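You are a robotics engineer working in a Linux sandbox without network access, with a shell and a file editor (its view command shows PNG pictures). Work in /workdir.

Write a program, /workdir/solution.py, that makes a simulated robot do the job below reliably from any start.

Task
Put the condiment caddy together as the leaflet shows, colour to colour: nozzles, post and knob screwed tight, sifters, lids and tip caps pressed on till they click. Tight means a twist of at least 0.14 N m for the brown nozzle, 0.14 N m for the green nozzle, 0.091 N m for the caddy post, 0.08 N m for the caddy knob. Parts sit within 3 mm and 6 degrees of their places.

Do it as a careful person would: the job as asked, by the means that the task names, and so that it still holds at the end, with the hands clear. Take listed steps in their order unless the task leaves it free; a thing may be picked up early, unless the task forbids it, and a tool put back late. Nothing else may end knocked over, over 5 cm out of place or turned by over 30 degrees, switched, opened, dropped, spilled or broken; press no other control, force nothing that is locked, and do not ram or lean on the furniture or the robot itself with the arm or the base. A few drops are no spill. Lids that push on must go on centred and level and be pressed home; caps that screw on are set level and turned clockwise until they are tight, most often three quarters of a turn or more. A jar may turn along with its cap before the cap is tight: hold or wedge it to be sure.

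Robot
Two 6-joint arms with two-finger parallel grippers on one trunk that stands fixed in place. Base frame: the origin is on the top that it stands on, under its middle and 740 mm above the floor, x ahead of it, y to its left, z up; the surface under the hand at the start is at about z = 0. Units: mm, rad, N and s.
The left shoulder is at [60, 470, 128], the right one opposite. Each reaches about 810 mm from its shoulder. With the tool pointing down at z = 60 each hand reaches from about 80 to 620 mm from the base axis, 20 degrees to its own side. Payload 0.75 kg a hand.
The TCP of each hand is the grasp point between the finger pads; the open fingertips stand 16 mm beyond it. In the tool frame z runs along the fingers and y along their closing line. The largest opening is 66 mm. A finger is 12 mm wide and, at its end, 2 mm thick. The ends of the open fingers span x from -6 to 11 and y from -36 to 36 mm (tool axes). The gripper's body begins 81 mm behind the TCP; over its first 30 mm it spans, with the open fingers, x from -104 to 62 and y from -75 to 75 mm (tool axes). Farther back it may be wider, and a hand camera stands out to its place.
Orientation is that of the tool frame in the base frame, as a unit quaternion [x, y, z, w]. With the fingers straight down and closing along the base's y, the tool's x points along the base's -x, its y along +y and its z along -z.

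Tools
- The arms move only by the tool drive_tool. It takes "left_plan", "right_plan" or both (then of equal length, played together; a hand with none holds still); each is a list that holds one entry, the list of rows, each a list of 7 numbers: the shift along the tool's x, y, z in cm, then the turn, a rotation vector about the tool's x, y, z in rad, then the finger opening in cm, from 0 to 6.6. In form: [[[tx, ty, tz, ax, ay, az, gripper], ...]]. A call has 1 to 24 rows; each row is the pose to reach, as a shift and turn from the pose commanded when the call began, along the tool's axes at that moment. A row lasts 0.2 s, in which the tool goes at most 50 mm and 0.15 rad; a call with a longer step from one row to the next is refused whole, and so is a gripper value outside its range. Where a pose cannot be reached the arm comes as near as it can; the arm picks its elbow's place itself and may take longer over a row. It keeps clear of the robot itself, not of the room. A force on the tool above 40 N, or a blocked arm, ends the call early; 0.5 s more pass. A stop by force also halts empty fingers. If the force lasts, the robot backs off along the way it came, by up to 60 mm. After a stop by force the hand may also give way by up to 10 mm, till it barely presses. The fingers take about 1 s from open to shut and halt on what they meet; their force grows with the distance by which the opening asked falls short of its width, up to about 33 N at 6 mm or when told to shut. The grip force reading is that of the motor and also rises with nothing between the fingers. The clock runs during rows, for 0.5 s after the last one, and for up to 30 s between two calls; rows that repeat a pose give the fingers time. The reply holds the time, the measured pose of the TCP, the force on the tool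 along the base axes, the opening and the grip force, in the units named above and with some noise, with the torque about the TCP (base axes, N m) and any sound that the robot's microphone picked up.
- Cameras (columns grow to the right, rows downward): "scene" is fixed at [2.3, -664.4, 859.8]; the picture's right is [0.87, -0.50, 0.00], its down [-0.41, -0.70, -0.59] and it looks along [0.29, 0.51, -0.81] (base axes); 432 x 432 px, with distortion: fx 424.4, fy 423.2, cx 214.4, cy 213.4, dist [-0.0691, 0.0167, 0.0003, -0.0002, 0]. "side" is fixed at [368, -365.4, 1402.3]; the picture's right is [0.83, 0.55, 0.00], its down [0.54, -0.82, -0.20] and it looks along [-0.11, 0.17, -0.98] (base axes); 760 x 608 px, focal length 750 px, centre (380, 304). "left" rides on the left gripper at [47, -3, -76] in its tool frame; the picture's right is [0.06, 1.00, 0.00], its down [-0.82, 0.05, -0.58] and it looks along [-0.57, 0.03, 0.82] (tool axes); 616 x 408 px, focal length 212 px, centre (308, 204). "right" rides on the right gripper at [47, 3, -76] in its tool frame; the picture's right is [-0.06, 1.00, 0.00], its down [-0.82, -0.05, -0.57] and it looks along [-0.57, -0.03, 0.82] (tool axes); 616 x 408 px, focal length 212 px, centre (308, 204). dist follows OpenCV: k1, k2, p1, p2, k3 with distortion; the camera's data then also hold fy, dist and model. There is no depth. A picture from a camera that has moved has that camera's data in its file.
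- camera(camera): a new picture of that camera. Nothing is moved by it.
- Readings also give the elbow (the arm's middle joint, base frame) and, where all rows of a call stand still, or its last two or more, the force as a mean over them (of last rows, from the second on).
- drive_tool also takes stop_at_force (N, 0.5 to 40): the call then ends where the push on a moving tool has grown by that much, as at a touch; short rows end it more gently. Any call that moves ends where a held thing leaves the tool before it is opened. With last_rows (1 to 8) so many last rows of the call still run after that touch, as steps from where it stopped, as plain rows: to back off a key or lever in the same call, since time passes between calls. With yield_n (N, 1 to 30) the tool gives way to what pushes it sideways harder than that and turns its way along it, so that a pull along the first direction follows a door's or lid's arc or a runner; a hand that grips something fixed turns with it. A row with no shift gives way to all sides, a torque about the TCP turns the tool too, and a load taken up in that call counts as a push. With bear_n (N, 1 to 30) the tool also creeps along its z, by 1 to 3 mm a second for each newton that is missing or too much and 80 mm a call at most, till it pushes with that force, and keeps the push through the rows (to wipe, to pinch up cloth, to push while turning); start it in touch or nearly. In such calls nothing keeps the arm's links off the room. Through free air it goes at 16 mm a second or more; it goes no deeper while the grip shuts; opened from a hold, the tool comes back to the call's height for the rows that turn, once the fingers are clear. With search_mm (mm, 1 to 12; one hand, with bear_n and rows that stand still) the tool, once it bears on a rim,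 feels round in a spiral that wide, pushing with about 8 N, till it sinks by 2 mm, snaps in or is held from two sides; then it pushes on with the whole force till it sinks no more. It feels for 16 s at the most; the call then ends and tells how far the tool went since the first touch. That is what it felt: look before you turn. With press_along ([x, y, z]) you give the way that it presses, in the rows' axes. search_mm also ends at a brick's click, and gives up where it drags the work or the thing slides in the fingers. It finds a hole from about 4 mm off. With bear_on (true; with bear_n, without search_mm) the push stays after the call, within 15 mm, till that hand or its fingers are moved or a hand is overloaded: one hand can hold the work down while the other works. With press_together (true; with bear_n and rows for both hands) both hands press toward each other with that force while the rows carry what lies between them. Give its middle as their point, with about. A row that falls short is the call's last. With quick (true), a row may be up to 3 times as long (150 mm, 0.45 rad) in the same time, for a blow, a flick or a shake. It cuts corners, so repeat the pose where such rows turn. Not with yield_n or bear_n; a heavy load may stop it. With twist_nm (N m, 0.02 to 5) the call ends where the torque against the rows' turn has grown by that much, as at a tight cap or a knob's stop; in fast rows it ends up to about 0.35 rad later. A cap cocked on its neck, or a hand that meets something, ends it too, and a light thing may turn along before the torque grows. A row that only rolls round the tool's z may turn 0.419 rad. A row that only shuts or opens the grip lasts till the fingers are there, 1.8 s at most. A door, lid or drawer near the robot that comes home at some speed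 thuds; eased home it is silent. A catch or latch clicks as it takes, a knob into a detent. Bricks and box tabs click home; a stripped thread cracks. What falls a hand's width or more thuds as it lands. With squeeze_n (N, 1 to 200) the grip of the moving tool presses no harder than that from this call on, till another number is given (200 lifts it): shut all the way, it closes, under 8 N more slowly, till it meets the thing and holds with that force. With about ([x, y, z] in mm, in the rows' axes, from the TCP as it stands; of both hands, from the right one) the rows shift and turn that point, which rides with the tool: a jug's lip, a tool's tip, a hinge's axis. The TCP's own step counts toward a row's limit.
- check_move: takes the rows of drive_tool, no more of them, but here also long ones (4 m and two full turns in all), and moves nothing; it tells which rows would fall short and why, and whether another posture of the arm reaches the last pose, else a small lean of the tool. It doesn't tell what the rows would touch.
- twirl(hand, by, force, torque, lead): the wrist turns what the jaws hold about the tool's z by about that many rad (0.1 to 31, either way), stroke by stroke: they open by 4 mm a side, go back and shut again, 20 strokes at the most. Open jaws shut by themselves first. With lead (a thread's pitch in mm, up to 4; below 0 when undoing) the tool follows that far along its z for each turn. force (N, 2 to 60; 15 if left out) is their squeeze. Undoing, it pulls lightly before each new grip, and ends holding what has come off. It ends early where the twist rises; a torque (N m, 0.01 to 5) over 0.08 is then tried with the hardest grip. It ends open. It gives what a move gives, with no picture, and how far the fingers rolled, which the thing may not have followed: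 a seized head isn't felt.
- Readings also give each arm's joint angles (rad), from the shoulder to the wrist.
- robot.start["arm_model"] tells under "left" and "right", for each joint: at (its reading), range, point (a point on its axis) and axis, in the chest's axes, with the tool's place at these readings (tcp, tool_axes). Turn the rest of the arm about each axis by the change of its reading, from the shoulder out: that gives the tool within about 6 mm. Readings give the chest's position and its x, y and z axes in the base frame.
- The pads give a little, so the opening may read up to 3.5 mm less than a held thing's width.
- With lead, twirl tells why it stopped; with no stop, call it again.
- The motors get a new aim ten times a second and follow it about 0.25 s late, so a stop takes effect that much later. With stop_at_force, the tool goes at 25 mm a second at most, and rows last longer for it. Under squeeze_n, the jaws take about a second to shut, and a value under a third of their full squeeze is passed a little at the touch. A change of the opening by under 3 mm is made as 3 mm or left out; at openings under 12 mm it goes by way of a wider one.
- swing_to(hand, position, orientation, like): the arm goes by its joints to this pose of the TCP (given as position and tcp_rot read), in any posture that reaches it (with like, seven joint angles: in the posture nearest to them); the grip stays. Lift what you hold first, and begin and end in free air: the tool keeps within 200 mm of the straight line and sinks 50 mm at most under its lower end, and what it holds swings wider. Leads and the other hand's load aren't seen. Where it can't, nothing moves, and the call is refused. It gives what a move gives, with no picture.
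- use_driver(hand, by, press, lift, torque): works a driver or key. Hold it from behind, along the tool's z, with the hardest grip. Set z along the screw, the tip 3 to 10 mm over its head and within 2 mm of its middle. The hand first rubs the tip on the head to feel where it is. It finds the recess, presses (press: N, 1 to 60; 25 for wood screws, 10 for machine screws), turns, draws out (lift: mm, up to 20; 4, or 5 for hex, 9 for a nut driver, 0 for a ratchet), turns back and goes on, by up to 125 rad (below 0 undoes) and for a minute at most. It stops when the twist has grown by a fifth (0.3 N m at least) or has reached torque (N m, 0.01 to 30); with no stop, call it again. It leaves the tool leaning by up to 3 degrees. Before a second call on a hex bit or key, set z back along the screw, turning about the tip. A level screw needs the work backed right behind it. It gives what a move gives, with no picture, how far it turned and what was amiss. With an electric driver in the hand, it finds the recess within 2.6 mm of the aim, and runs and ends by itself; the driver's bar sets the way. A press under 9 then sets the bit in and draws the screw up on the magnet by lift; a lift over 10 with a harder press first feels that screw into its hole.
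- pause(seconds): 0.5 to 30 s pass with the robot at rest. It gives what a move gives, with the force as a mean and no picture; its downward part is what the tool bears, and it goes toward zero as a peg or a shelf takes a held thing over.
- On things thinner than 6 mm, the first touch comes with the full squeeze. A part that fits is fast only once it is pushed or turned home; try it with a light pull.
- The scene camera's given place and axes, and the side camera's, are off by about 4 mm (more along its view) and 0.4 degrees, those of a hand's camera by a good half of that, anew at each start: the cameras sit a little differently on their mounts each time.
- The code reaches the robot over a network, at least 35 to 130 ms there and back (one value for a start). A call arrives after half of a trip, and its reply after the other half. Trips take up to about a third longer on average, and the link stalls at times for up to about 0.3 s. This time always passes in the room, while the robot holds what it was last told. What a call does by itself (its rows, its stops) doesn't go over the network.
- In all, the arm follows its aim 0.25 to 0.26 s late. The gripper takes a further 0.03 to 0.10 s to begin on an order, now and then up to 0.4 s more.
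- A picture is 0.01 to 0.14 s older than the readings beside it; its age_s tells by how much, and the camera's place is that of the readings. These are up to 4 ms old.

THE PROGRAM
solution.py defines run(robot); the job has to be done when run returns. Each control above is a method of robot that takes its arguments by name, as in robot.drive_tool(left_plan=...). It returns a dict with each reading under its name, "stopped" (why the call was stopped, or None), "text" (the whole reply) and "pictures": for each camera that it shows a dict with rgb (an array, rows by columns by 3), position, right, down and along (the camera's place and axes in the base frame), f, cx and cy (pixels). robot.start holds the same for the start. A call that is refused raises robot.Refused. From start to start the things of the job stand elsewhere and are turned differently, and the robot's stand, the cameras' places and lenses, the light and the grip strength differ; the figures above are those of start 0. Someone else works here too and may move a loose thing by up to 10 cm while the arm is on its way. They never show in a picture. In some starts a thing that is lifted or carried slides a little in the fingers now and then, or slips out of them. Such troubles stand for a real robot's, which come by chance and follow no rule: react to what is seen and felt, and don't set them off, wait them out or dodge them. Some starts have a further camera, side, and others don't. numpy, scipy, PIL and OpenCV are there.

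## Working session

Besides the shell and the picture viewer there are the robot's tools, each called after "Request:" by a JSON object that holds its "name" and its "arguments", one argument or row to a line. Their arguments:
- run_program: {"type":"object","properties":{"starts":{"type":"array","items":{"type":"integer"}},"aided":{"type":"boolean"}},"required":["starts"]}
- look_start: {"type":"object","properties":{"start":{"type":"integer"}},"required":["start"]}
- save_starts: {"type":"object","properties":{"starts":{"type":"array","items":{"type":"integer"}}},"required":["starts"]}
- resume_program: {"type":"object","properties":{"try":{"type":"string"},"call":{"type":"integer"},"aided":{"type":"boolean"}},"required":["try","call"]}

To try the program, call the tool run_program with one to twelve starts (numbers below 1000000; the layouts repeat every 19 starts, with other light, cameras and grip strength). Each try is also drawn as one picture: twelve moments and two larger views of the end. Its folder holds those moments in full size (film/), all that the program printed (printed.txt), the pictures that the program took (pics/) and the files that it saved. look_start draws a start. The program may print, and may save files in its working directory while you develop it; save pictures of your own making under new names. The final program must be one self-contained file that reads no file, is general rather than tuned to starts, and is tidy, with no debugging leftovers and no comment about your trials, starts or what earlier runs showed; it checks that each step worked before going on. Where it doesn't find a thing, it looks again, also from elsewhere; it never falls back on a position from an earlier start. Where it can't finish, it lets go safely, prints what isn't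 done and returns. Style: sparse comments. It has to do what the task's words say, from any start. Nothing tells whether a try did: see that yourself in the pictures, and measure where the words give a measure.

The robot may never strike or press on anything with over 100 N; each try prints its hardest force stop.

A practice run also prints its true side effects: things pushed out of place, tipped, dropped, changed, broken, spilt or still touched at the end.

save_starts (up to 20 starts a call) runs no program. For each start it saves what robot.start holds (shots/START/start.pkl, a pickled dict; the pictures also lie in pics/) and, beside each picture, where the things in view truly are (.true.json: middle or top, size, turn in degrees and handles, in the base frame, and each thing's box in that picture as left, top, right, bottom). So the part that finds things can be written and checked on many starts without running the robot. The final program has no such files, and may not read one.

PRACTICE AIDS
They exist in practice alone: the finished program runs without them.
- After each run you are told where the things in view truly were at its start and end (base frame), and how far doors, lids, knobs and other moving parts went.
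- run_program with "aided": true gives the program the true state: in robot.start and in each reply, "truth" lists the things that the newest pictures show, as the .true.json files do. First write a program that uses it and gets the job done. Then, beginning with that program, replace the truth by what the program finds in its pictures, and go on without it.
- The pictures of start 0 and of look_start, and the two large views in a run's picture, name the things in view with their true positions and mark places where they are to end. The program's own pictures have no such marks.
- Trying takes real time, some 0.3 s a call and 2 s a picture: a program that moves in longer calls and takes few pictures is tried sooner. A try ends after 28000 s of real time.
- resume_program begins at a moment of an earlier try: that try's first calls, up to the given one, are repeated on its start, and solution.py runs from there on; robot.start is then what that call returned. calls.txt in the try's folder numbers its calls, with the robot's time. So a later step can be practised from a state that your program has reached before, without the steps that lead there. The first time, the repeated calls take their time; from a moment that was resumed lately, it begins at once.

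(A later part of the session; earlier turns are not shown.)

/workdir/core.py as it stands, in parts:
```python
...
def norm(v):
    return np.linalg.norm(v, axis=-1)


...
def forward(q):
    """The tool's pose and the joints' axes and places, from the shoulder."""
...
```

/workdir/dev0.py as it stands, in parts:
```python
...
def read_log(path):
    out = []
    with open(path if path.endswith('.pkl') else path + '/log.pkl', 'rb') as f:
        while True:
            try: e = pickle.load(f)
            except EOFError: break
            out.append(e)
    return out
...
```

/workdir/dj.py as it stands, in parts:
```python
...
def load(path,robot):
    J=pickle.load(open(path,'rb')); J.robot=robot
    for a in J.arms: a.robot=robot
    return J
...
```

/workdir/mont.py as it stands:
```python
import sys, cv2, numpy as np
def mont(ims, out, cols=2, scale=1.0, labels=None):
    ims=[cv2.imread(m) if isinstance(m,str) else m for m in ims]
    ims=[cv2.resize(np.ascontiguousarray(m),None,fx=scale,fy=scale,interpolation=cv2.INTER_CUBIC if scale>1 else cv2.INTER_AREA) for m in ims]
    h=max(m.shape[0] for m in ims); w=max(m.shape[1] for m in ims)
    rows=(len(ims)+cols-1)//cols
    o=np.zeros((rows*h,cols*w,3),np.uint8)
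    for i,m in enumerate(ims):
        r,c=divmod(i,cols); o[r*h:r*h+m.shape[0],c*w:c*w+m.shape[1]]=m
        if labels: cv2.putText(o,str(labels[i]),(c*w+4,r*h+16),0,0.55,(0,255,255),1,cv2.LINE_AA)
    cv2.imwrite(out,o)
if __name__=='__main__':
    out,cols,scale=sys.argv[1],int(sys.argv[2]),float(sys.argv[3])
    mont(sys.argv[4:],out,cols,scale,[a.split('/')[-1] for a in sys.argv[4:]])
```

```bash
cd /workdir && cat src/g_job.py dev.py; cat ed.py lg.sh build.sh; cat t19.py
```

```text
# ---------------------------------------------------------------- the job

# Where a part is tried when it does not drop onto its base at once.
PECKS = np.vstack([np.zeros(3), heading(np.array([0, 3, 1, 4, 2, 5]) * TURN / 6),
                   2 * heading((np.arange(12) * 5 + 0.5) * TURN / 12)])
ROLL_ENDS = (-2.7, 2.75)
SKIRT = 14.4


class Job(Bench):
    def hover(self, part):
        """The place of the TCP, in the caddy's frame, from which a part goes onto its base."""
        spec = part.spec
        return part.home * [1, 1, 0] + (max(part.home[2] + spec.entry + 8, 75) + spec.grip + spec.depth) * UP

    def fitters(self, part):
        """The arms that reach a part's seat."""
        spare = [arm.spare(self.caddy.p + self.caddy.R @ self.hover(part)) for arm in self.arms]
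        return [arm for arm, mm in zip(self.arms, spare) if mm >= min(0, max(spare))]

    def bring_near(self):
        """Draws the caddy by its stud, no farther than needed, till a hand reaches each seat."""
        caddy, world = self.caddy, self.world
        hovers = np.array([self.hover(part) for part in self.parts])

        def spare(p, turn):
            X = p[..., None, :] + hovers @ (rot(UP * turn) @ caddy.R).T
            return np.maximum(*(arm.spare(X) for arm in self.arms)).min(-1)

        if spare(caddy.p, 0) > 0:
            return
        shifts = ground(-140, 41, -100, 101, 0, 4.0).reshape(-1, 3)
        room = Room(world, world.borne(caddy))
        gaps = np.min([room.gaps(caddy.p + t * shifts + 5 * UP) for t in (0, 0.25, 0.5, 0.75, 1)], 0) - caddy.radius
        shifts = shifts[gaps > min(8, gaps.max() - 1)]
        options = []
        for turn in np.linspace(-0.42, 0.42, 7):
            costs = norm(shifts) + 25 * abs(turn) + 20 * np.maximum(6 - spare(caddy.p + shifts, turn), 0)
            options.append((costs.min(), turn, caddy.p + shifts[costs.argmin()]))
        _, turn, target = min(options, key=lambda o: o[0])
        arm = max(self.arms, key=lambda a: a.spare(caddy.p))
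        R = tool(-turn / 2)
        stud = (DECK + 2.5) * UP - R @ FINGERTIP
        arm.opening = 22
        self.view(arm, caddy.p + stud + 90 * UP, -turn / 2)
        travel(world, arm, caddy.p + stud + 25 * UP, R, 1.5)
        self.look(arm)
        arm.move([(caddy.p + stud, R)], 8, 0.7)
        arm.grip(0)
        p, R = arm.pose()
        local = (caddy.p - p) @ R, R.T @ caddy.R
        R = rot(UP * turn) @ R
        try:
            arm.move([(target - R @ local[0], R)], 5)
        finally:
            p, R = arm.pose()
            self.release(arm)
            x = (R @ local[1])[:, 0]
            world.put(caddy, (p + R @ local[0]) * [1, 1, 0], rot(UP * np.arctan2(x[1], x[0])), spread(4, 0.05, 3e-4, 0.12))
            arm.move([(p + 25 * UP, R)], 12)
        if (self.view(arm, p + 130 * UP, 0)[caddy] or 0) < 0.5:
            self.refind_caddy(arm)

    def refind_caddy(self, arm):
        for yaw in (0, 1.2, -1.2):
            self.view(arm, self.caddy.p + 280 * UP, yaw)
            self.world.stir(self.caddy, spread(40, 0.01, 1e-5, 0.3))
            if find_caddy(self.world, self.picture, self.caddy):
                return
        raise Trouble('the caddy was not found again')

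    def fetch(self, part):
        """Gets a part upright into a hand that reaches its seat, by way of the table where need be."""
        for _ in range(6):
            if part not in self.world.things:
                self.search(part)
            if part.stands():
                grip = self.plan_grip(part, self.fitters(part), [0])
                if grip:
                    self.take(grip)
                    return grip.arm
                grip = self.plan_grip(part, self.arms, [0, 0.2, 0.4, -0.2, -0.4])
            else:
                grip = self.plan_grip(part, self.arms, [TURN / 8, -TURN / 8]) or self.plan_grip(part, self.arms, [0])
            if not grip:
                self.world.lose(part)
                raise Trouble(f'no hand can get at the {part.name}')
            self.take(grip)
            self.set_down(grip.arm)
        raise Trouble(f'the {part.name} could not be stood up within reach')

    def insert(self, arm, part):
        """Sets the held part onto its base, as far as it goes without force."""
        spec, room = part.spec, Room(self.world, [part.base])

        def pose(yaw, aside, h):
            R = rot(UP * yaw) @ level(part)
            return part.seat() + aside + h * UP - R @ part.p, R

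        options = []
        for yaw in YAWS:
            p, R = pose(yaw, 0, 0)
            q = arm.solve(p, R)
            if arm.reaches(q, 0.03):
                gap = room.clearance(hand_balls(spec.width + 10), line(p, p + 60 * UP, R)).min()
                options.append((min(gap, 9) - (3 * abs(q[5] - ROLL_ENDS[0]) if part.kind in THREADS else abs(yaw)), yaw))
        if not options:
            raise Trouble(f'the seat of the {part.name} is out of reach')
        yaw = max(options)[1]
        p, R = pose(yaw, 0, max(spec.entry + 30, 95 - part.home[2]))
        travel(self.world, arm, arm.nearest(p, R), R)
        self.inspect(arm)
        arm.move([pose(yaw, 0, spec.entry + 10), pose(yaw, 0, spec.entry + 6)], 14, 1.2)
        self.inspect(arm)
        heights = np.r_[np.arange(spec.entry, max(spec.entry - 6, spec.rest + 2), -2.5), spec.rest - np.arange(-2, 7, 2)]
        before = []
        for aside in PECKS * (1.3 if part.base.kind == 'post' or part.kind == 'post' else 1.8):
            goal = partial(pose, yaw, aside)
            arm.move(before + [goal(spec.entry + 3.5)], 8, 0.5)
            arm.sounds.clear()
            h = self.lower(arm, goal, heights)
            if h < spec.rest + min(3.5, (spec.entry - spec.rest) / 2):
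                break
            before = [goal(spec.entry + 3.5)]
        else:
            raise Trouble(f'the {part.name} did not go onto its base')
        arm.push(6)
        aside = (part.pose()[0] - part.seat()) @ part.base.R * [1, 1, 0]
        if part.base.kind in ('shaker', 'sifter', 'cruet', 'nozzle'):
            bottle = next(t for t in self.parts if t.home[2] == DECK and t.colour == part.colour)
            self.world.stir(bottle, spread(0.7, 0.01, 1e-4))
        if part.kind in ('shaker', 'cruet'):
            self.world.mount(part, part.base, part.offset + aside, spread(1, 0.15, 0.002))
        else:
            self.world.mount(part, part.base, part.offset + spec.rest * UP, spread(0.2, 0.4, 0.003))
        arm.held, part.turned = None, 0.0

    def bear_on(self, arm, part, height, opening):
        """Sets the fingertips down on a flat top of a part."""
        R = between(arm.pose()[1][:, 2], -UP) @ arm.pose()[1]

        def goal(h):
            return part.p + (height + h) * UP - R @ FINGERTIP, R

        arm.grip(opening)
        arm.move([goal(part.height - height + 6), goal(5)], 10, 0.6)
        return self.lower(arm, goal, np.arange(2, -8, -2))

    def click(self, arm, part):
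        """Presses a part home, first as it is held, then from above."""
        def pressed(forces):
            for force in forces:
                if not arm.clicked():
                    arm.push(force)
            return arm.clicked()

        if not pressed((11, 16, 21)):
            self.release(arm)
            self.withdraw(arm, part)
            self.bear_on(arm, part, part.height, 0 if part.kind == 'tip cap' else 18)
            if not pressed((15, 24, 30, 35)):
                raise Trouble(f'the {part.name} did not click')

    def regrip(self, arm, part):
        """Opens, winds the wrist back and closes again, level and on the thread's axis."""
        self.release(arm)
        height = arm.pose()[0][2]
        arm.roll(ROLL_ENDS[0] - arm.q[5])
        arm.drags.append(-arm.twist)
        R = between(arm.pose()[1][:, 2], -UP) @ arm.pose()[1]
        self.look(arm)
        arm.move([(np.array([*part.seat()[:2], height]), R)], within=0.5)
        arm.grip(0)
        if abs(arm.width - part.spec.width) > 3:
            raise Trouble(f'the fingers did not close on the {part.name}')

    def tighten(self, arm, tight, step, count):
        """Turns on in small steps till the twist, less the wrist's own friction, is well over a value."""
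        friction, twists = max(np.median(arm.drags), 0.04), []
        for _ in range(count):
            arm.roll(step, step / 2)
            twists.append(arm.mean_twist() - friction)
            if len(twists) > 1 and np.mean(twists[-2:]) > 1.5 * tight:
                return True
        # Where something slips before that, the mean over the slipping counts.
        return np.mean(twists[count // 2:]) > 1.15 * tight

    def screw(self, arm, part):
        turns, tight = THREADS[part.kind]
        p, R = arm.pose()
        if R[2, 2] > -0.9995 or norm((p - part.seat())[:2]) > 1.5:
            self.regrip(arm, part)
        # A cruet turns along before its nozzle is tight, so that is only run down here.
        end = turns * TURN + (0.9 if part.kind == 'nozzle' else 2 * TURN)
        while part.turned < end - 0.1:
            if arm.q[5] > ROLL_ENDS[1] - 0.5:
                self.regrip(arm, part)
            arm.push(10 if part.kind == 'nozzle' else 6)
            start, left = arm.q[5], turns * TURN - part.turned
            if part.kind == 'nozzle':
                free = arm.roll(min(ROLL_ENDS[1] - start, 2.8, end - part.turned), 0.3)
            elif left > 1.5:
                free = arm.roll(min(ROLL_ENDS[1] - start, left - 1.2), 0.35, twist_nm=0.12)
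            else:
                free = arm.roll(min(ROLL_ENDS[1] - start, 2.3), 0.1, twist_nm=0.09)
            part.turned += arm.q[5] - start
            if part.kind != 'nozzle' and (not free or arm.mean_twist() > 0.14):
                if arm.q[5] > ROLL_ENDS[1] - 0.7:
                    self.regrip(arm, part)
                arm.push(6)
                if self.tighten(arm, tight, 0.08, 10):
                    return
                part.turned += 0.8
        if part.kind != 'nozzle':
            raise Trouble(f'the {part.name} did not come tight')
        # Borne down on, the cruet's foot holds on the deck till the nozzle is tight.
        self.world.mount(part, part.base, part.offset, spread(0.2, 0.5, 0.003))
        self.release(arm)
        self.withdraw(arm, part)
        for _ in range(3):
            arm.roll(-1.5 - arm.q[5])
            self.look(arm)
            self.bear_on(arm, part, SKIRT, 24)
            arm.push(15)
            arm.grip(0)
            for _ in range(2):
                arm.push(25)
                arm.push(33)
                if self.tighten(arm, tight, 0.2, 8):
                    return
            self.release(arm)
            self.withdraw(arm, part)
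        raise Trouble(f'the {part.name} did not come tight')

    def install(self, part):
        if part.support is part.base:
            grip = self.plan_grip(part, self.fitters(part), [0])
            if not grip:
                raise Trouble(f'no hand can get at the {part.name}')
            arm = grip.arm
            self.grasp(grip)
        else:
            arm = self.fetch(part)
            self.insert(arm, part)
        if part.kind in THREADS:
            self.screw(arm, part)
        elif part.base is not self.caddy:
            self.click(arm, part)
        if part.kind not in ('shaker', 'cruet'):
            self.world.mount(part, part.base, part.offset, spread(0.2, 0.4, 0.003))
        self.release(arm)
        if (self.withdraw(arm, part)[part] or 0) < 0.3:
            self.sight(part, self.view(arm, part.p + (part.height + 70) * UP, 0))
        part.seated = True

    def recover(self):
        """Frees the hands after a step that went wrong."""
        for arm in self.busy.copy():
            arm.relax()
            part = arm.held
            if part and abs(arm.width - part.spec.width) < 4:
                with suppress(Trouble):
                    p, R = arm.pose()
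                    arm.move([(p + 25 * UP, R)], 10)
                with suppress(Trouble):
                    self.set_down(arm)
            if arm.held:
                part.p, part.R = part.pose()
                self.world.lose(part)
                arm.held = None
            arm.grip(max(arm.opening, arm.width + 10))
            with suppress(Trouble):
                p, R = arm.pose()
                arm.move([(p - 35 * R[:, 2], R)], 12)

    def attempt(self, step, tries):
        for _ in range(tries):
            try:
                return step()
            except Trouble as trouble:
                print(f'Trying again: {trouble}.')
                self.recover()

    def assemble(self):
        self.survey()
        self.attempt(self.bring_near, 3)
        for part in self.parts:
            if part.base is self.caddy or part.base.seated:
                self.attempt(partial(self.install, part), 7)

    def finish(self):
        for arm in self.arms:
            self.attempt(partial(self.park, arm), 2)
        left = [part.name for part in self.parts if not part.seated]
        print('Not done: ' + ', '.join(left) + '.' if left else 'The caddy is put together.')


def run(robot):
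    job = Job(robot)
    try:
        job.assemble()
    except (Trouble, robot.Refused) as trouble:
        print(f'Stopped: {trouble}.')
        job.recover()
    job.finish()
# development harness: logs and checkpoints round core
import sys, os, pickle, time, traceback, functools
sys.path.insert(0,'/workdir')
import numpy as np, cv2
import core
from core import *
from dv import overlay, truth
from dev0 import Log
class Count(Log):
    def __init__(s,robot):
        s.truth={}; super().__init__(robot); s.n=0
    def _put(s,name,kw,rep):
        s.__dict__['n']=s.__dict__.get('n',-1)+1; s.truth.update(truth(rep)); s.t=rep.get('t',s.__dict__.get('t',0)); super()._put(name,kw,rep)
G={'depth':0}
def log(*a):
    G['f'].write(f"{G['robot'].n:4d} {G['robot'].t:6.1f} "+'  '*G['depth']+' '.join(str(x) for x in a)+'\n'); G['f'].flush()
def save(J,name):
    r=J.arms[0].robot; pic=J.__dict__.pop('picture',None); reps=[a.reply for a in J.arms]
    for a in J.arms: a.robot=None; a.reply={k:v for k,v in a.reply.items() if k!='pictures'}
    os.makedirs('ck',exist_ok=True); pickle.dump(J,open(f'ck/{r.n:04d} {name}.ck','wb'))
    for a,rep in zip(J.arms,reps): a.robot=r; a.reply=rep
    J.picture=pic
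def extra(rep):
    return [l for l in rep['text'].split('\n') if l and not l.startswith(('left_','right_','chest','t:','left joints','right joints','truth'))]
def brief(x):
    if isinstance(x,Thing): return x.name
    if isinstance(x,Arm): return x.side
    if isinstance(x,Grip): return f'Grip({x.arm.side},{x.part.name},yaw {x.yaw:.2f},lean {x.lean:.2f},open {x.opening})'
    if isinstance(x,np.ndarray): return str(x.round(1)) if x.size<8 else '..'
    if isinstance(x,(float,np.floating)): return f'{x:.2f}'
    if isinstance(x,(list,tuple)): return '['+','.join(brief(y) for y in x[:5])+']'
    if isinstance(x,(int,bool,np.bool_,str)): return str(x)
    return ''
def trace(cls,name):
    f=getattr(cls,name)
    def g(self,*a,**k):
        log('>',name,*[brief(x) for x in a]); G['depth']+=1
        try: r=f(self,*a,**k)
        except Trouble as e: log('TROUBLE',e); raise
        finally: G['depth']-=1
        if brief(r): log('=',name,brief(r))
        return r
    setattr(cls,name,g)
def hook():
    for n in 'park search detect plan_grip grasp take inspect lower withdraw set_down'.split(): trace(Bench,n)
    for n in 'bring_near refind_caddy insert bear_on click regrip tighten screw recover'.split(): trace(Job,n)
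    send=Arm.send
    def send2(a,aims,**k):
        r=send(a,aims,**k); p,R=a.pose(); h=a.held
        log(a.side[0],len(aims),p.round(1),'tilt',np.degrees(R[:2,2]).round(1),'q6 %.2f'%a.q[5],'F',a.force.round(1),'T',a.twist,'w',a.width,k or '',*extra(a.reply)); return r
    Arm.send=send2
    look=Bench.look
    def look2(J,arm):
        snap=arm.snap; 
        def s2():
            pic=snap(); del arm.snap; save(J,'look'); return pic
        arm.snap=s2
        Q=look(J,arm); log('LOOK',{t.name:round(float(q),2) for t,q in Q.items() if q is not None and t.kind!='tray'})
        os.makedirs('ov',exist_ok=True); cv2.imwrite(f"ov/{G['robot'].n:04d}.jpg",overlay(J.world,J.picture,2),[1,88]); return Q
    Bench.look=look2
    track=World.track
    def track2(W,pic,t):
        p0,R0=t.p,t.R; q=track(W,pic,t)
        if t.hand and t.pieces: log('in hand',t.name,q and round(float(q),2),p0.round(1),'->',t.p.round(1),'axis',np.degrees(R0[:2,2]).round(1),'->',np.degrees(t.R[:2,2]).round(1))
        return q
    World.track=track2
    install=Job.install
    def install2(J,part):
        save(J,'install '+part.name); log('=== install',part.name); n=G['robot'].n
        install(J,part)
        s=f'{part.name} seated; calls {n}-{G["robot"].n} t {G["robot"].t:.0f} off {(part.p-part.seat()).round(1)}'; log(s); print(s)
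    Job.install=install2
    survey=Bench.survey
    def survey2(J):
        survey(J); save(J,'survey'); T=G['robot'].truth
        log('errors',[np.degrees(a.errors[:6]).round(1) for a in J.arms])
        for t in J.world.things: log(t.name,t.middle().round(1),t.R[:,2].round(2),T.get(t.name,{}).get('centre',''))
        print('missing after survey',[t.name for t in J.parts if t not in J.world.things])
    Bench.survey=survey2
def go(robot,ck=None,only=None,last=None):
    robot=Count(robot); G['robot']=robot; G['f']=open('log.txt','w'); hook()
    try:
        if ck is None and only is None: return core.run(robot)
        if ck:
            J=pickle.load(open(ck,'rb')); robot.n=int(os.path.basename(ck)[:4])
            for a in J.arms: a.robot=robot
            for t in J.parts:
                t.spec=KINDS[t.kind]; t.pieces=[(PROFILES[t.kind],np.zeros(3),t.colour)]; t.offset[2]=t.spec.seat
        else:
            J=Job(robot); J.survey(); J.attempt(J.bring_near,3)
        if callable(only): return only(J)
        for part in J.parts:
            if not part.seated and (only is None or part.name in only or part.kind in only) and (part.base is J.caddy or part.base.seated): J.attempt(partial(J.install,part),7)
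        J.finish()
    except Exception: traceback.print_exc(file=sys.stdout)
    finally: print('cpu',round(time.process_time()))
def sub(path, old, new, count=1):
    path={'a':'src/a_base.py','b':'src/b_vision.py','c':'src/c_arm.py','d':'src/d_find.py','e':'src/e_plan.py','f':'src/f_bench.py','g':'src/g_job.py'}.get(path,path)
    s=open(path).read(); assert old in s,(path,old); open(path,'w').write(s.replace(old,new,count))
def cut(path, start, end, new):
    path={'a':'src/a_base.py','b':'src/b_vision.py','c':'src/c_arm.py','d':'src/d_find.py','e':'src/e_plan.py','f':'src/f_bench.py','g':'src/g_job.py'}.get(path,path)
    s=open(path).read(); i=s.index(start); j=s.index(end,i) if end else len(s); open(path,'w').write(s[:i]+new+s[j:])
#!/bin/bash
# lg.sh run from to [pattern to keep]
awk -v a=$2 -v b=$3 '$1>=a && $1<=b' runs/$1/log.txt | grep -E "${4:-.}" | grep -v "> park" | sed -E 's/^ *([0-9]+) +[0-9.]+ +/\1 /; s/ +/ /g' | cut -c1-${5:-170}
#!/bin/bash
cd /workdir; cat src/[a-z]_*.py > core.py
from dv import *
import pickle
def fuse(q,p,R):
    at,turned,axes,places=forward(q)
    J=np.c_[np.cross(axes,at-places)/0.1,axes/0.001].T
    miss=np.r_[(p-at)/0.1,rotvec(R@turned.T)/0.001]
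    return q+np.linalg.solve(J.T@J+np.eye(6)/0.001**2,J.T@miss)
out=[]
for run in sys.argv[1:]:
    L=read_log('runs/'+run)
    sh={s:np.array([60.,470*g,128]) for s,g in(('left',1),('right',-1))}
    cmd={}; Q={}
    def rd(rep,s):
        R=Rotation.from_quat(rep[s+'_tcp_rot']).as_matrix(); return np.array(rep[s+'_position'])-sh[s],R
    def jq(rep,s): 
        g=-1 if s=='left' else 1
        return fuse(np.delete(rep[s+'_joint angles'],2)*[g,1,1,g,1,g],*rd(rep,s))
    for s in sh: cmd[s]=rd(L[0][2],s); Q[s]=jq(L[0][2],s)
    A={s:inverse(*cmd[s]) for s in sh}
    for n,(name,kw,rep) in enumerate(L[1:],1):
        for s in sh:
            if s+'_position' not in rep: continue
            q=jq(rep,s)
            if name=='drive_tool' and s+'_plan' in kw:
                rows=np.array(kw[s+'_plan'][0]); p,R=cmd[s]
                aims=np.array([A[s]]+[inverse(p+R@r[:3]*10,R@rot(r[3:6])) for r in rows]); r=rows[-1]
                cmd[s]=(p+R@r[:3]*10,R@rot(r[3:6]))
                if rep['stopped']: cmd[s]=rd(rep,s)
                a=inverse(*cmd[s])
                out.append(dict(run=run,n=n,s=s,rows=len(rows),aims=aims,a0=A[s],a=a,q0=Q[s],q=q,F=rep[s+'_force'],stop=bool(rep['stopped']),w=rep[s+'_gripper_force']))
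                A[s]=a
            Q[s]=q
pickle.dump(out,open('moves.pkl','wb')); print(len(out))
```

```bash
cd /workdir && cat dv.py dev0.py | head -120; ls runs | tail -8; python3 -c "
from dv import *
L=read_log('runs/023_start0')
for name,kw,rep in L[3:9]: print(name, list(rep.keys())); print(rep['text'])
"
```

```text
# offline helpers
import numpy as np, cv2, types, time, sys
import core
from core import *
from dev0 import read_log, dec
from mont import mont
np.set_printoptions(suppress=True,precision=2,linewidth=200)
def overlay(world,pic,sc=2,things=None):
    im=cv2.resize((np.clip(pic.plain*200,0,255)).astype(np.uint8)[...,::-1],None,fx=sc,fy=sc,interpolation=cv2.INTER_CUBIC)
    c=cv2.findContours(cv2.resize(1-pic.free,None,fx=sc,fy=sc,interpolation=cv2.INTER_NEAREST),cv2.RETR_LIST,cv2.CHAIN_APPROX_SIMPLE)[0]
    cv2.drawContours(im,c,-1,(0,160,255),1)
    for t in things or world.things:
        if t.hand not in (None,pic.arm): continue
        p,R=world.pose_in(pic,t)
        e=Edges(pic,t,p,R,[o for o in world.things if o is not t and o.pieces],np.zeros((6,6)))
        if e.count<10: continue
        m=e.match(np.zeros(6),.9).max(1)
        for u,k in zip(e.uv,m): cv2.circle(im,tuple(((u+.5)*sc*16-8).astype(int)),14,(255,0,255) if k>.4 else (255,255,0),-1,cv2.LINE_AA,4)
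    return im
def truth(rep):
    out={}
    for t in rep.get('truth') or []:
        w=t['name'].split(); n='caddy' if 'caddy' in w and len(w)==2 and w[1]=='caddy' else w[0]+' '+('tip cap' if w[-1]=='cap' else w[-1])
        out[n]=t
    return out
def offline(run):
    L=read_log(run); st=dict(L[0][2]); st['pictures']={k:dec(v) for k,v in st['pictures'].items()}
    robot=types.SimpleNamespace(start=st); arms={s:Arm(robot,s) for s in('left','right')}
    return L,arms,World(list(arms.values()))
import os, sys, time, pickle
import numpy as np, cv2
from scipy.spatial.transform import Rotation as Rot

def tool(yaw=0.0, pitch=0.0):
    R0 = np.diag([-1.0, 1.0, -1.0])
    return Rot.from_euler('z', yaw).as_matrix() @ Rot.from_euler('y', -pitch).as_matrix() @ R0

class Log:
    def __init__(s, robot):
        s._r = robot; s.start = robot.start; s.Refused = robot.Refused
        s._f = open('log.pkl', 'wb'); s._put('start', {}, robot.start)
    def _put(s, name, kw, rep):
        rep = dict(rep)
        rep['pictures'] = {c: {**p, 'rgb': cv2.imencode('.png', p['rgb'])[1]} for c, p in rep.get('pictures', {}).items()}
        pickle.dump((name, kw, rep), s._f); s._f.flush()
    def __getattr__(s, name):
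        def f(**kw):
            rep = getattr(s._r, name)(**kw); s._put(name, kw, rep); return rep
        return f

def read_log(path):
    out = []
    with open(path if path.endswith('.pkl') else path + '/log.pkl', 'rb') as f:
        while True:
            try: e = pickle.load(f)
            except EOFError: break
            out.append(e)
    return out
def dec(p):
    return {**p, 'rgb': cv2.imdecode(p['rgb'], 1)} if p['rgb'].ndim < 3 else p

class Arm:
    def __init__(s, robot, side):
        s.r, s.side = robot, side
        s.p = np.array(robot.start[side + '_position'], float)
        s.R = Rot.from_quat(robot.start[side + '_tcp_rot']).as_matrix()
        s.g = 6.6
    def go(s, p, R=None, g=None, still=2, **kw):
        if g is not None: s.g = g
        if R is None: R = s.R
        p = np.array(p, float)
        d = s.R.T @ (p - s.p); w = Rot.from_matrix(s.R.T @ R).as_rotvec()
        n = int(max(np.linalg.norm(d) / 35, np.linalg.norm(w) / 0.14)) + 1
        rows = [[*(d * k / n / 10), *(w * k / n), s.g] for k in range(1, n + 1)]
        rows = (rows + [rows[-1]] * still)[:24]
        rep = s.r.drive_tool(**{s.side + '_plan': [[[float(x) for x in r] for r in rows]]}, **kw)
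        s.p, s.R = p, R
        Rm = Rot.from_quat(rep[s.side + '_tcp_rot']).as_matrix()
        print('go', s.side, p.round(1), 'err', (np.array(rep[s.side + '_position']) - p).round(1), np.degrees(Rot.from_matrix(Rm @ R.T).as_rotvec()).round(2), rep['stopped'], rep['t'], rep[s.side + '_force'], rep[s.side + '_gripper_width'])
        return rep
    def snap(s):
        return s.r.camera(camera=s.side)
021_start0
022_start15
022_start5
022_start7
023_start0
023_start15
023_start5
023_start7
camera ['stopped', 'text', 'taken', 'truth', 'pictures']
taken
drive_tool ['stopped', 'text', 't', 'left_position', 'left_tcp_rot', 'left_force', 'left_wrist_torque', 'left_gripper_width', 'left_gripper_force', 'left_joint angles', 'left_elbow', 'right_position', 'right_tcp_rot', 'right_force', 'right_wrist_torque', 'right_gripper_width', 'right_gripper_force', 'right_joint angles', 'right_elbow', "left joints allow a turn about the tool's z of", 'chest position', 'chest axes', 'truth', 'pictures']
t: 5.2
left_position: [294.8, 149.9, 257.0]
left_tcp_rot: [0.0, 1.0, -0.02, -0.005]
left_force: [0.1, 0.3, 1.4]
left_wrist_torque: [0.02, 0.0, 0.06]
left_gripper_width: 66.0
left_gripper_force: 0.0
left_joint angles: [0.922, 0.117, 0.0, 1.328, 0.033, 1.67, 0.923]
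left_elbow: [117.0, 395.0, 419.1]
right_position: [317.8, -440.4, 248.9]
right_tcp_rot: [0.0, 1.0, 0.008, -0.003]
right_force: [1.4, 0.6, 1.3]
right_wrist_torque: [0.01, -0.01, -0.05]
right_gripper_width: 66.0
right_gripper_force: 0.0
right_joint angles: [0.103, -0.325, 0.0, 1.838, 0.016, 1.634, 0.103]
right_elbow: [21.0, -474.0, 431.0]
left joints allow a turn about the tool's z of: [3.84, -2.094]
chest position: [0.1, 0.0, 127.9]
chest axes: [[1.0, 0.0, 0.0], [0.0, 1.0, 0.0], [0.0, 0.0, 1.0]]
camera ['stopped', 'text', 'taken', 'truth', 'pictures']
taken
drive_tool ['stopped', 'text', 't', 'left_position', 'left_tcp_rot', 'left_force', 'left_wrist_torque', 'left_gripper_width', 'left_gripper_force', 'left_joint angles', 'left_elbow', 'right_position', 'right_tcp_rot', 'right_force', 'right_wrist_torque', 'right_gripper_width', 'right_gripper_force', 'right_joint angles', 'right_elbow', "left joints allow a turn about the tool's z of", 'chest position', 'chest axes', 'truth', 'pictures']
t: 7.9
left_position: [327.2, 150.3, 256.0]
left_tcp_rot: [0.423, 0.906, -0.023, 0.007]
left_force: [-1.7, 1.7, -1.3]
left_wrist_torque: [0.03, -0.01, 0.03]
left_gripper_width: 66.0
left_gripper_force: 0.1
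left_joint angles: [0.859, 0.185, 0.0, 1.241, 0.035, 1.686, -0.012]
left_elbow: [133.9, 384.1, 411.9]
right_position: [317.6, -440.6, 248.9]
right_tcp_rot: [-0.001, 1.0, 0.008, -0.003]
right_force: [0.9, 1.2, 0.9]
right_wrist_torque: [-0.03, 0.01, -0.06]
right_gripper_width: 66.0
right_gripper_force: 0.1
right_joint angles: [0.101, -0.325, 0.0, 1.838, 0.016, 1.634, 0.101]
right_elbow: [21.0, -474.0, 431.0]
left joints allow a turn about the tool's z of: [2.967, -2.967]
chest position: [0.1, 0.0, 127.9]
chest axes: [[1.0, 0.0, 0.0], [0.0, 1.0, 0.0], [0.0, 0.0, 1.0]]
camera ['stopped', 'text', 'taken', 'truth', 'pictures']
taken
drive_tool ['stopped', 'text', 't', 'left_position', 'left_tcp_rot', 'left_force', 'left_wrist_torque', 'left_gripper_width', 'left_gripper_force', 'left_joint angles', 'left_elbow', 'right_position', 'right_tcp_rot', 'right_force', 'right_wrist_torque', 'right_gripper_width', 'right_gripper_force', 'right_joint angles', 'right_elbow', "left joints allow a turn about the tool's z of", 'chest position', 'chest axes', 'truth', 'pictures']
t: 10.4
left_position: [391.9, 85.4, 254.1]
left_tcp_rot: [-0.004, 1.0, -0.019, 0.001]
left_force: [-3.7, 5.5, -3.5]
left_wrist_torque: [-0.02, -0.07, -0.04]
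left_gripper_width: 66.0
left_gripper_force: 0.1
left_joint angles: [0.85, 0.644, 0.0, 0.508, 0.026, 1.958, 0.867]
left_elbow: [211.0, 299.1, 332.0]
right_position: [317.4, -440.7, 248.7]
right_tcp_rot: [0.0, 1.0, 0.008, -0.004]
right_force: [1.4, 0.1, 1.7]
right_wrist_torque: [-0.01, 0.01, -0.04]
right_gripper_width: 66.0
right_gripper_force: 0.0
right_joint angles: [0.101, -0.325, 0.0, 1.84, 0.016, 1.634, 0.101]
right_elbow: [21.0, -474.0, 431.0]
left joints allow a turn about the tool's z of: [3.84, -2.094]
chest position: [0.1, 0.0, 127.9]
chest axes: [[1.0, 0.0, 0.0], [0.0, 1.0, 0.0], [0.0, 0.0, 1.0]]
```

```bash
cd /workdir && ls t2*.py; cat $(ls -t t2*.py | head -1); python3 -c "
from dv import *
L=read_log('runs/023_start0')
for name,kw,rep in L[3:4]: print({k:v for k,v in rep['pictures']['left'].items() if k!='rgb'})
"
```

```text
t2.py
t20.py
t21.py
t22.py
t23.py
t24.py
from dv import *
import re
for run,a,b in (('023_start5',864,1075),('023_start0',850,917),('023_start15',850,912)):
    L=read_log('runs/'+run); out=[]
    for n in range(a,b):
        T=truth(L[n][2])
        if 'brown nozzle' in T and 'brown cruet' in T:
            c,z=T['brown cruet'],T['brown nozzle']; k=[k for k in c if 'turn' in k or 'yaw' in k][0]
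            out.append(f"{n}:{c[k]:.0f}/{(z[k]-c[k])%360:.0f}/z{z['centre'][2]:.1f}")
    print(run,*out)
{'position': array([238. , 161.2, 366.9]), 'right': array([-0.06,  1.  ,  0.  ]), 'down': array([0.82, 0.05, 0.58]), 'along': array([ 0.57,  0.04, -0.82]), 'f': 212.3, 'cx': 308.0, 'cy': 204.0, 'age_s': 0.048}
```

```bash
cd /workdir && cat > t25.py <<'EOF'
from dv import *
import pickle
M=pickle.load(open('moves.pkl','rb'))
def model(q):
    p,_,_,places=forward(q); far=(norm(places[4][:2])+norm(p[:2]))/600-1
    return np.array([0,-11-16*far,-8,0,0,0])/1000, np.array([4.5,8.7+5.5*far,7.5,.3,.7,4])/1000
rows=[]
for m in M:
    if m['stop'] or m['F'][2]>6: continue
    dq=m['q']-m['q0']; da=m['aims'][-1]-m['aims'][-2] if len(m['aims'])>1 else 0
    # last direction of each joint's aim
    d=np.diff(m['aims'],axis=0); way=np.zeros(6)
    for r in d: way=np.where(abs(r)>0.0012,np.sign(r),way)
    sag,play=model(m['q'])
    p,R,ax,pl=forward(m['q']); J=np.cross(ax,p-pl)
    rows.append((m['run'],m['s'],way,m['a']-m['q']-sag,play,abs(dq),J,norm(forward(m['q0'])[0]-p),m['rows']))
def run(p0,pp,q0,q1,r):
    S={}; E=[]
    for run_,s,way,lead,play,tr,J,dist,n in rows:
        x,P=S.setdefault((run_,s),(np.c_[np.zeros(6),np.ones(6)],np.array([np.diag([p0**2,pp**2])]*6)))
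        e=np.zeros(6)
        for i in np.flatnonzero(way):
            P[i]+=np.diag([(q1*tr.max())**2+q0**2,0.01**2]); h=np.array([1,way[i]*play[i]])
            e[i]=lead[i]-h@x[i]; k=P[i]@h/(h@P[i]@h+r*r); x[i]+=k*np.clip(e[i],-.008,.008); P[i]-=np.outer(k,h@P[i])
        v=e@J
        if way[:3].any(): E.append((dist,norm(v[:2]),abs(v[2])))
    E=np.array(E); return [np.r_[np.median(E[m,1:],0),np.percentile(E[m,1:],85,0)].round(2) for m in (E[:,0]<4,(E[:,0]>=4)&(E[:,0]<30),E[:,0]>=30)]
for a in [(0.003,.2,0.0003,0.004,0.003),(0.003,.2,0.0003,0.002,0.003),(0.003,.2,0.0001,0.001,0.003),(0.003,.2,0.001,0.004,0.003),(0.003,.2,0.002,0.004,0.002),(1e-5,1e-4,0,0,0.003)]: print(a,*run(*a))
EOF
OMP_NUM_THREADS=1 python3 t25.py
```

```text
(0.003, 0.2, 0.0003, 0.004, 0.003) [0.72 0.81 1.95 2.48] [0.83 0.78 1.61 2.15] [1.32 1.43 2.69 3.55]
(0.003, 0.2, 0.0003, 0.002, 0.003) [0.75 0.85 1.99 2.64] [0.84 0.79 1.66 2.16] [1.29 1.38 2.6  3.39]
(0.003, 0.2, 0.0001, 0.001, 0.003) [0.79 0.89 2.16 2.86] [0.85 0.82 1.77 2.35] [1.24 1.31 2.58 3.28]
(0.003, 0.2, 0.001, 0.004, 0.003) [0.71 0.81 1.79 2.51] [0.84 0.82 1.66 2.21] [1.37 1.68 2.76 3.91]
(0.003, 0.2, 0.002, 0.004, 0.002) [0.71 0.81 1.73 2.49] [0.9  0.89 1.88 2.45] [1.56 1.82 2.96 4.78]
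(1e-05, 0.0001, 0, 0, 0.003) [ 1.99  4.43  4.15 10.05] [2.35 5.46 4.38 9.63] [ 2.15  5.7   3.87 10.56]
```

```bash
cd /workdir && cat crop.py mont.py; for r in 023_start0 023_start5 023_start7 023_start15; do echo $r; grep -E "=== install|TROUBLE" runs/$r/log.txt | awk '$1>500' | sed -E 's/ +/ /g' | cut -c1-90 | uniq -f2 | head -40; done
```

```text
import sys, cv2
from mont import mont
# crop.py run cols scale x0 y0 x1 y1 n...
run,cols,sc=sys.argv[1],int(sys.argv[2]),float(sys.argv[3]); x0,y0,x1,y1=map(int,sys.argv[4:8])
ims=[cv2.imread(f'runs/{run}/ov/{int(n):04d}.jpg')[y0:y1,x0:x1] for n in sys.argv[8:]]
mont(ims,'v/m.png',cols,sc,sys.argv[8:])
import sys, cv2, numpy as np
def mont(ims, out, cols=2, scale=1.0, labels=None):
    ims=[cv2.imread(m) if isinstance(m,str) else m for m in ims]
    ims=[cv2.resize(np.ascontiguousarray(m),None,fx=scale,fy=scale,interpolation=cv2.INTER_CUBIC if scale>1 else cv2.INTER_AREA) for m in ims]
    h=max(m.shape[0] for m in ims); w=max(m.shape[1] for m in ims)
    rows=(len(ims)+cols-1)//cols
    o=np.zeros((rows*h,cols*w,3),np.uint8)
    for i,m in enumerate(ims):
        r,c=divmod(i,cols); o[r*h:r*h+m.shape[0],c*w:c*w+m.shape[1]]=m
        if labels: cv2.putText(o,str(labels[i]),(c*w+4,r*h+16),0,0.55,(0,255,255),1,cv2.LINE_AA)
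    cv2.imwrite(out,o)
if __name__=='__main__':
    out,cols,scale=sys.argv[1],int(sys.argv[2]),float(sys.argv[3])
    mont(sys.argv[4:],out,cols,scale,[a.split('/')[-1] for a in sys.argv[4:]])
023_start0
 501 551.9 === install grey lid
 529 585.6 === install blue lid
 593 654.7 === install green cruet
 615 682.9 TROUBLE the green cruet met something above the table
 627 694.6 === install green cruet
 668 763.2 TROUBLE the green cruet is not where it was
 671 767.0 === install green cruet
 706 809.8 === install brown cruet
 735 842.0 === install green nozzle
 835 954.0 === install brown nozzle
 917 1049.1 === install green tip cap
 939 1076.6 TROUBLE the green tip cap met something above the table
 956 1092.8 === install green tip cap
 995 1136.3 === install brown tip cap
1030 1172.1 === install post
023_start5
 505 607.4 === install blue lid
 540 647.4 === install green cruet
 583 695.0 === install brown cruet
 622 742.5 === install green nozzle
 789 941.4 === install brown nozzle
1071 1266.6 TROUBLE the brown nozzle did not come tight
1074 1270.8 === install brown nozzle
1274 1486.5 TROUBLE the brown nozzle did not come tight
1277 1491.2 === install brown nozzle
1279 1493.3 TROUBLE the brown nozzle is not where it was
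1282 1497.2 === install brown nozzle
1327 1586.4 TROUBLE the brown nozzle was not found
1330 1590.6 === install brown nozzle
1376 1685.9 TROUBLE the brown nozzle was not found
1379 1690.3 === install brown nozzle
1425 1785.0 TROUBLE the brown nozzle was not found
1428 1789.0 === install brown nozzle
1474 1883.7 TROUBLE the brown nozzle was not found
1477 1887.8 === install green tip cap
1679 2150.9 === install post
1710 2193.3 TROUBLE the post is not where it was
1713 2197.4 === install post
1729 2243.2 TROUBLE the post is not where it was
1732 2247.4 === install post
1748 2289.8 TROUBLE the post is not where it was
1751 2293.8 === install post
1767 2336.6 TROUBLE the post is not where it was
1770 2340.8 === install post
1786 2383.5 TROUBLE the post is not where it was
1789 2387.6 === install post
1805 2430.5 TROUBLE the post is not where it was
1808 2434.7 === install post
1824 2477.4 TROUBLE the post is not where it was
023_start7
 535 632.0 === install green cruet
 574 674.9 === install brown cruet
 605 717.7 TROUBLE the brown cruet is not where it was
 608 721.8 === install brown cruet
 618 745.7 TROUBLE the brown cruet is not where it was
 621 749.8 === install brown cruet
 631 773.6 TROUBLE the brown cruet is not where it was
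 634 777.8 === install brown cruet
 644 801.6 TROUBLE the brown cruet is not where it was
 647 805.7 === install brown cruet
 657 829.6 TROUBLE the brown cruet is not where it was
 660 833.7 === install brown cruet
 670 857.4 TROUBLE the brown cruet is not where it was
 673 861.5 === install brown cruet
 683 885.0 TROUBLE the brown cruet is not where it was
 686 889.1 === install green nozzle
 703 913.1 TROUBLE the green nozzle met something above the table
 718 929.6 === install green nozzle
 812 1043.5 === install green tip cap
 894 1125.7 TROUBLE no clear way for the left arm
 898 1132.2 === install green tip cap
 949 1196.4 TROUBLE the left hand cannot look from there
 952 1200.5 === install green tip cap
 952 1200.5 TROUBLE the left hand cannot look from there
 955 1204.2 === install green tip cap
 955 1204.2 TROUBLE the left hand cannot look from there
 958 1208.0 === install green tip cap
 958 1208.0 TROUBLE the left hand cannot look from there
 961 1211.7 === install green tip cap
 961 1211.7 TROUBLE the left hand cannot look from there
 964 1215.5 === install green tip cap
 964 1215.5 TROUBLE the left hand cannot look from there
 967 1219.2 === install post
 999 1264.8 TROUBLE the post is not where it was
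1002 1268.9 === install post
1029 1337.0 TROUBLE the post is not where it was
1032 1341.0 === install post
1049 1384.0 TROUBLE the post is not where it was
1052 1388.1 === install post
023_start15
 510 602.4 === install red lid
 548 640.8 === install grey lid
 591 685.1 === install blue lid
 651 755.2 === install green cruet
 711 824.6 === install brown cruet
 742 861.1 === install green nozzle
 832 967.8 === install brown nozzle
 912 1063.2 === install green tip cap
1115 1290.2 TROUBLE the green tip cap did not go onto its base
1133 1310.9 === install green tip cap
1266 1435.2 TROUBLE the green tip cap did not go onto its base
1283 1454.9 === install green tip cap
1413 1575.0 TROUBLE the green tip cap did not go onto its base
1430 1594.7 === install green tip cap
1560 1715.5 TROUBLE the green tip cap did not go onto its base
1578 1736.1 === install green tip cap
1714 1862.1 TROUBLE the green tip cap did not go onto its base
1729 1880.5 === install green tip cap
1859 2001.8 TROUBLE the green tip cap did not go onto its base
1876 2021.4 === install green tip cap
2014 2150.3 TROUBLE the green tip cap did not go onto its base
2032 2171.2 === install brown tip cap
2094 2245.2 === install post
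2209 2418.5 TROUBLE the fingers did not close on the post
2212 2422.4 === install post
2247 2512.3 TROUBLE the post is not where it was
2250 2516.1 === install post
```

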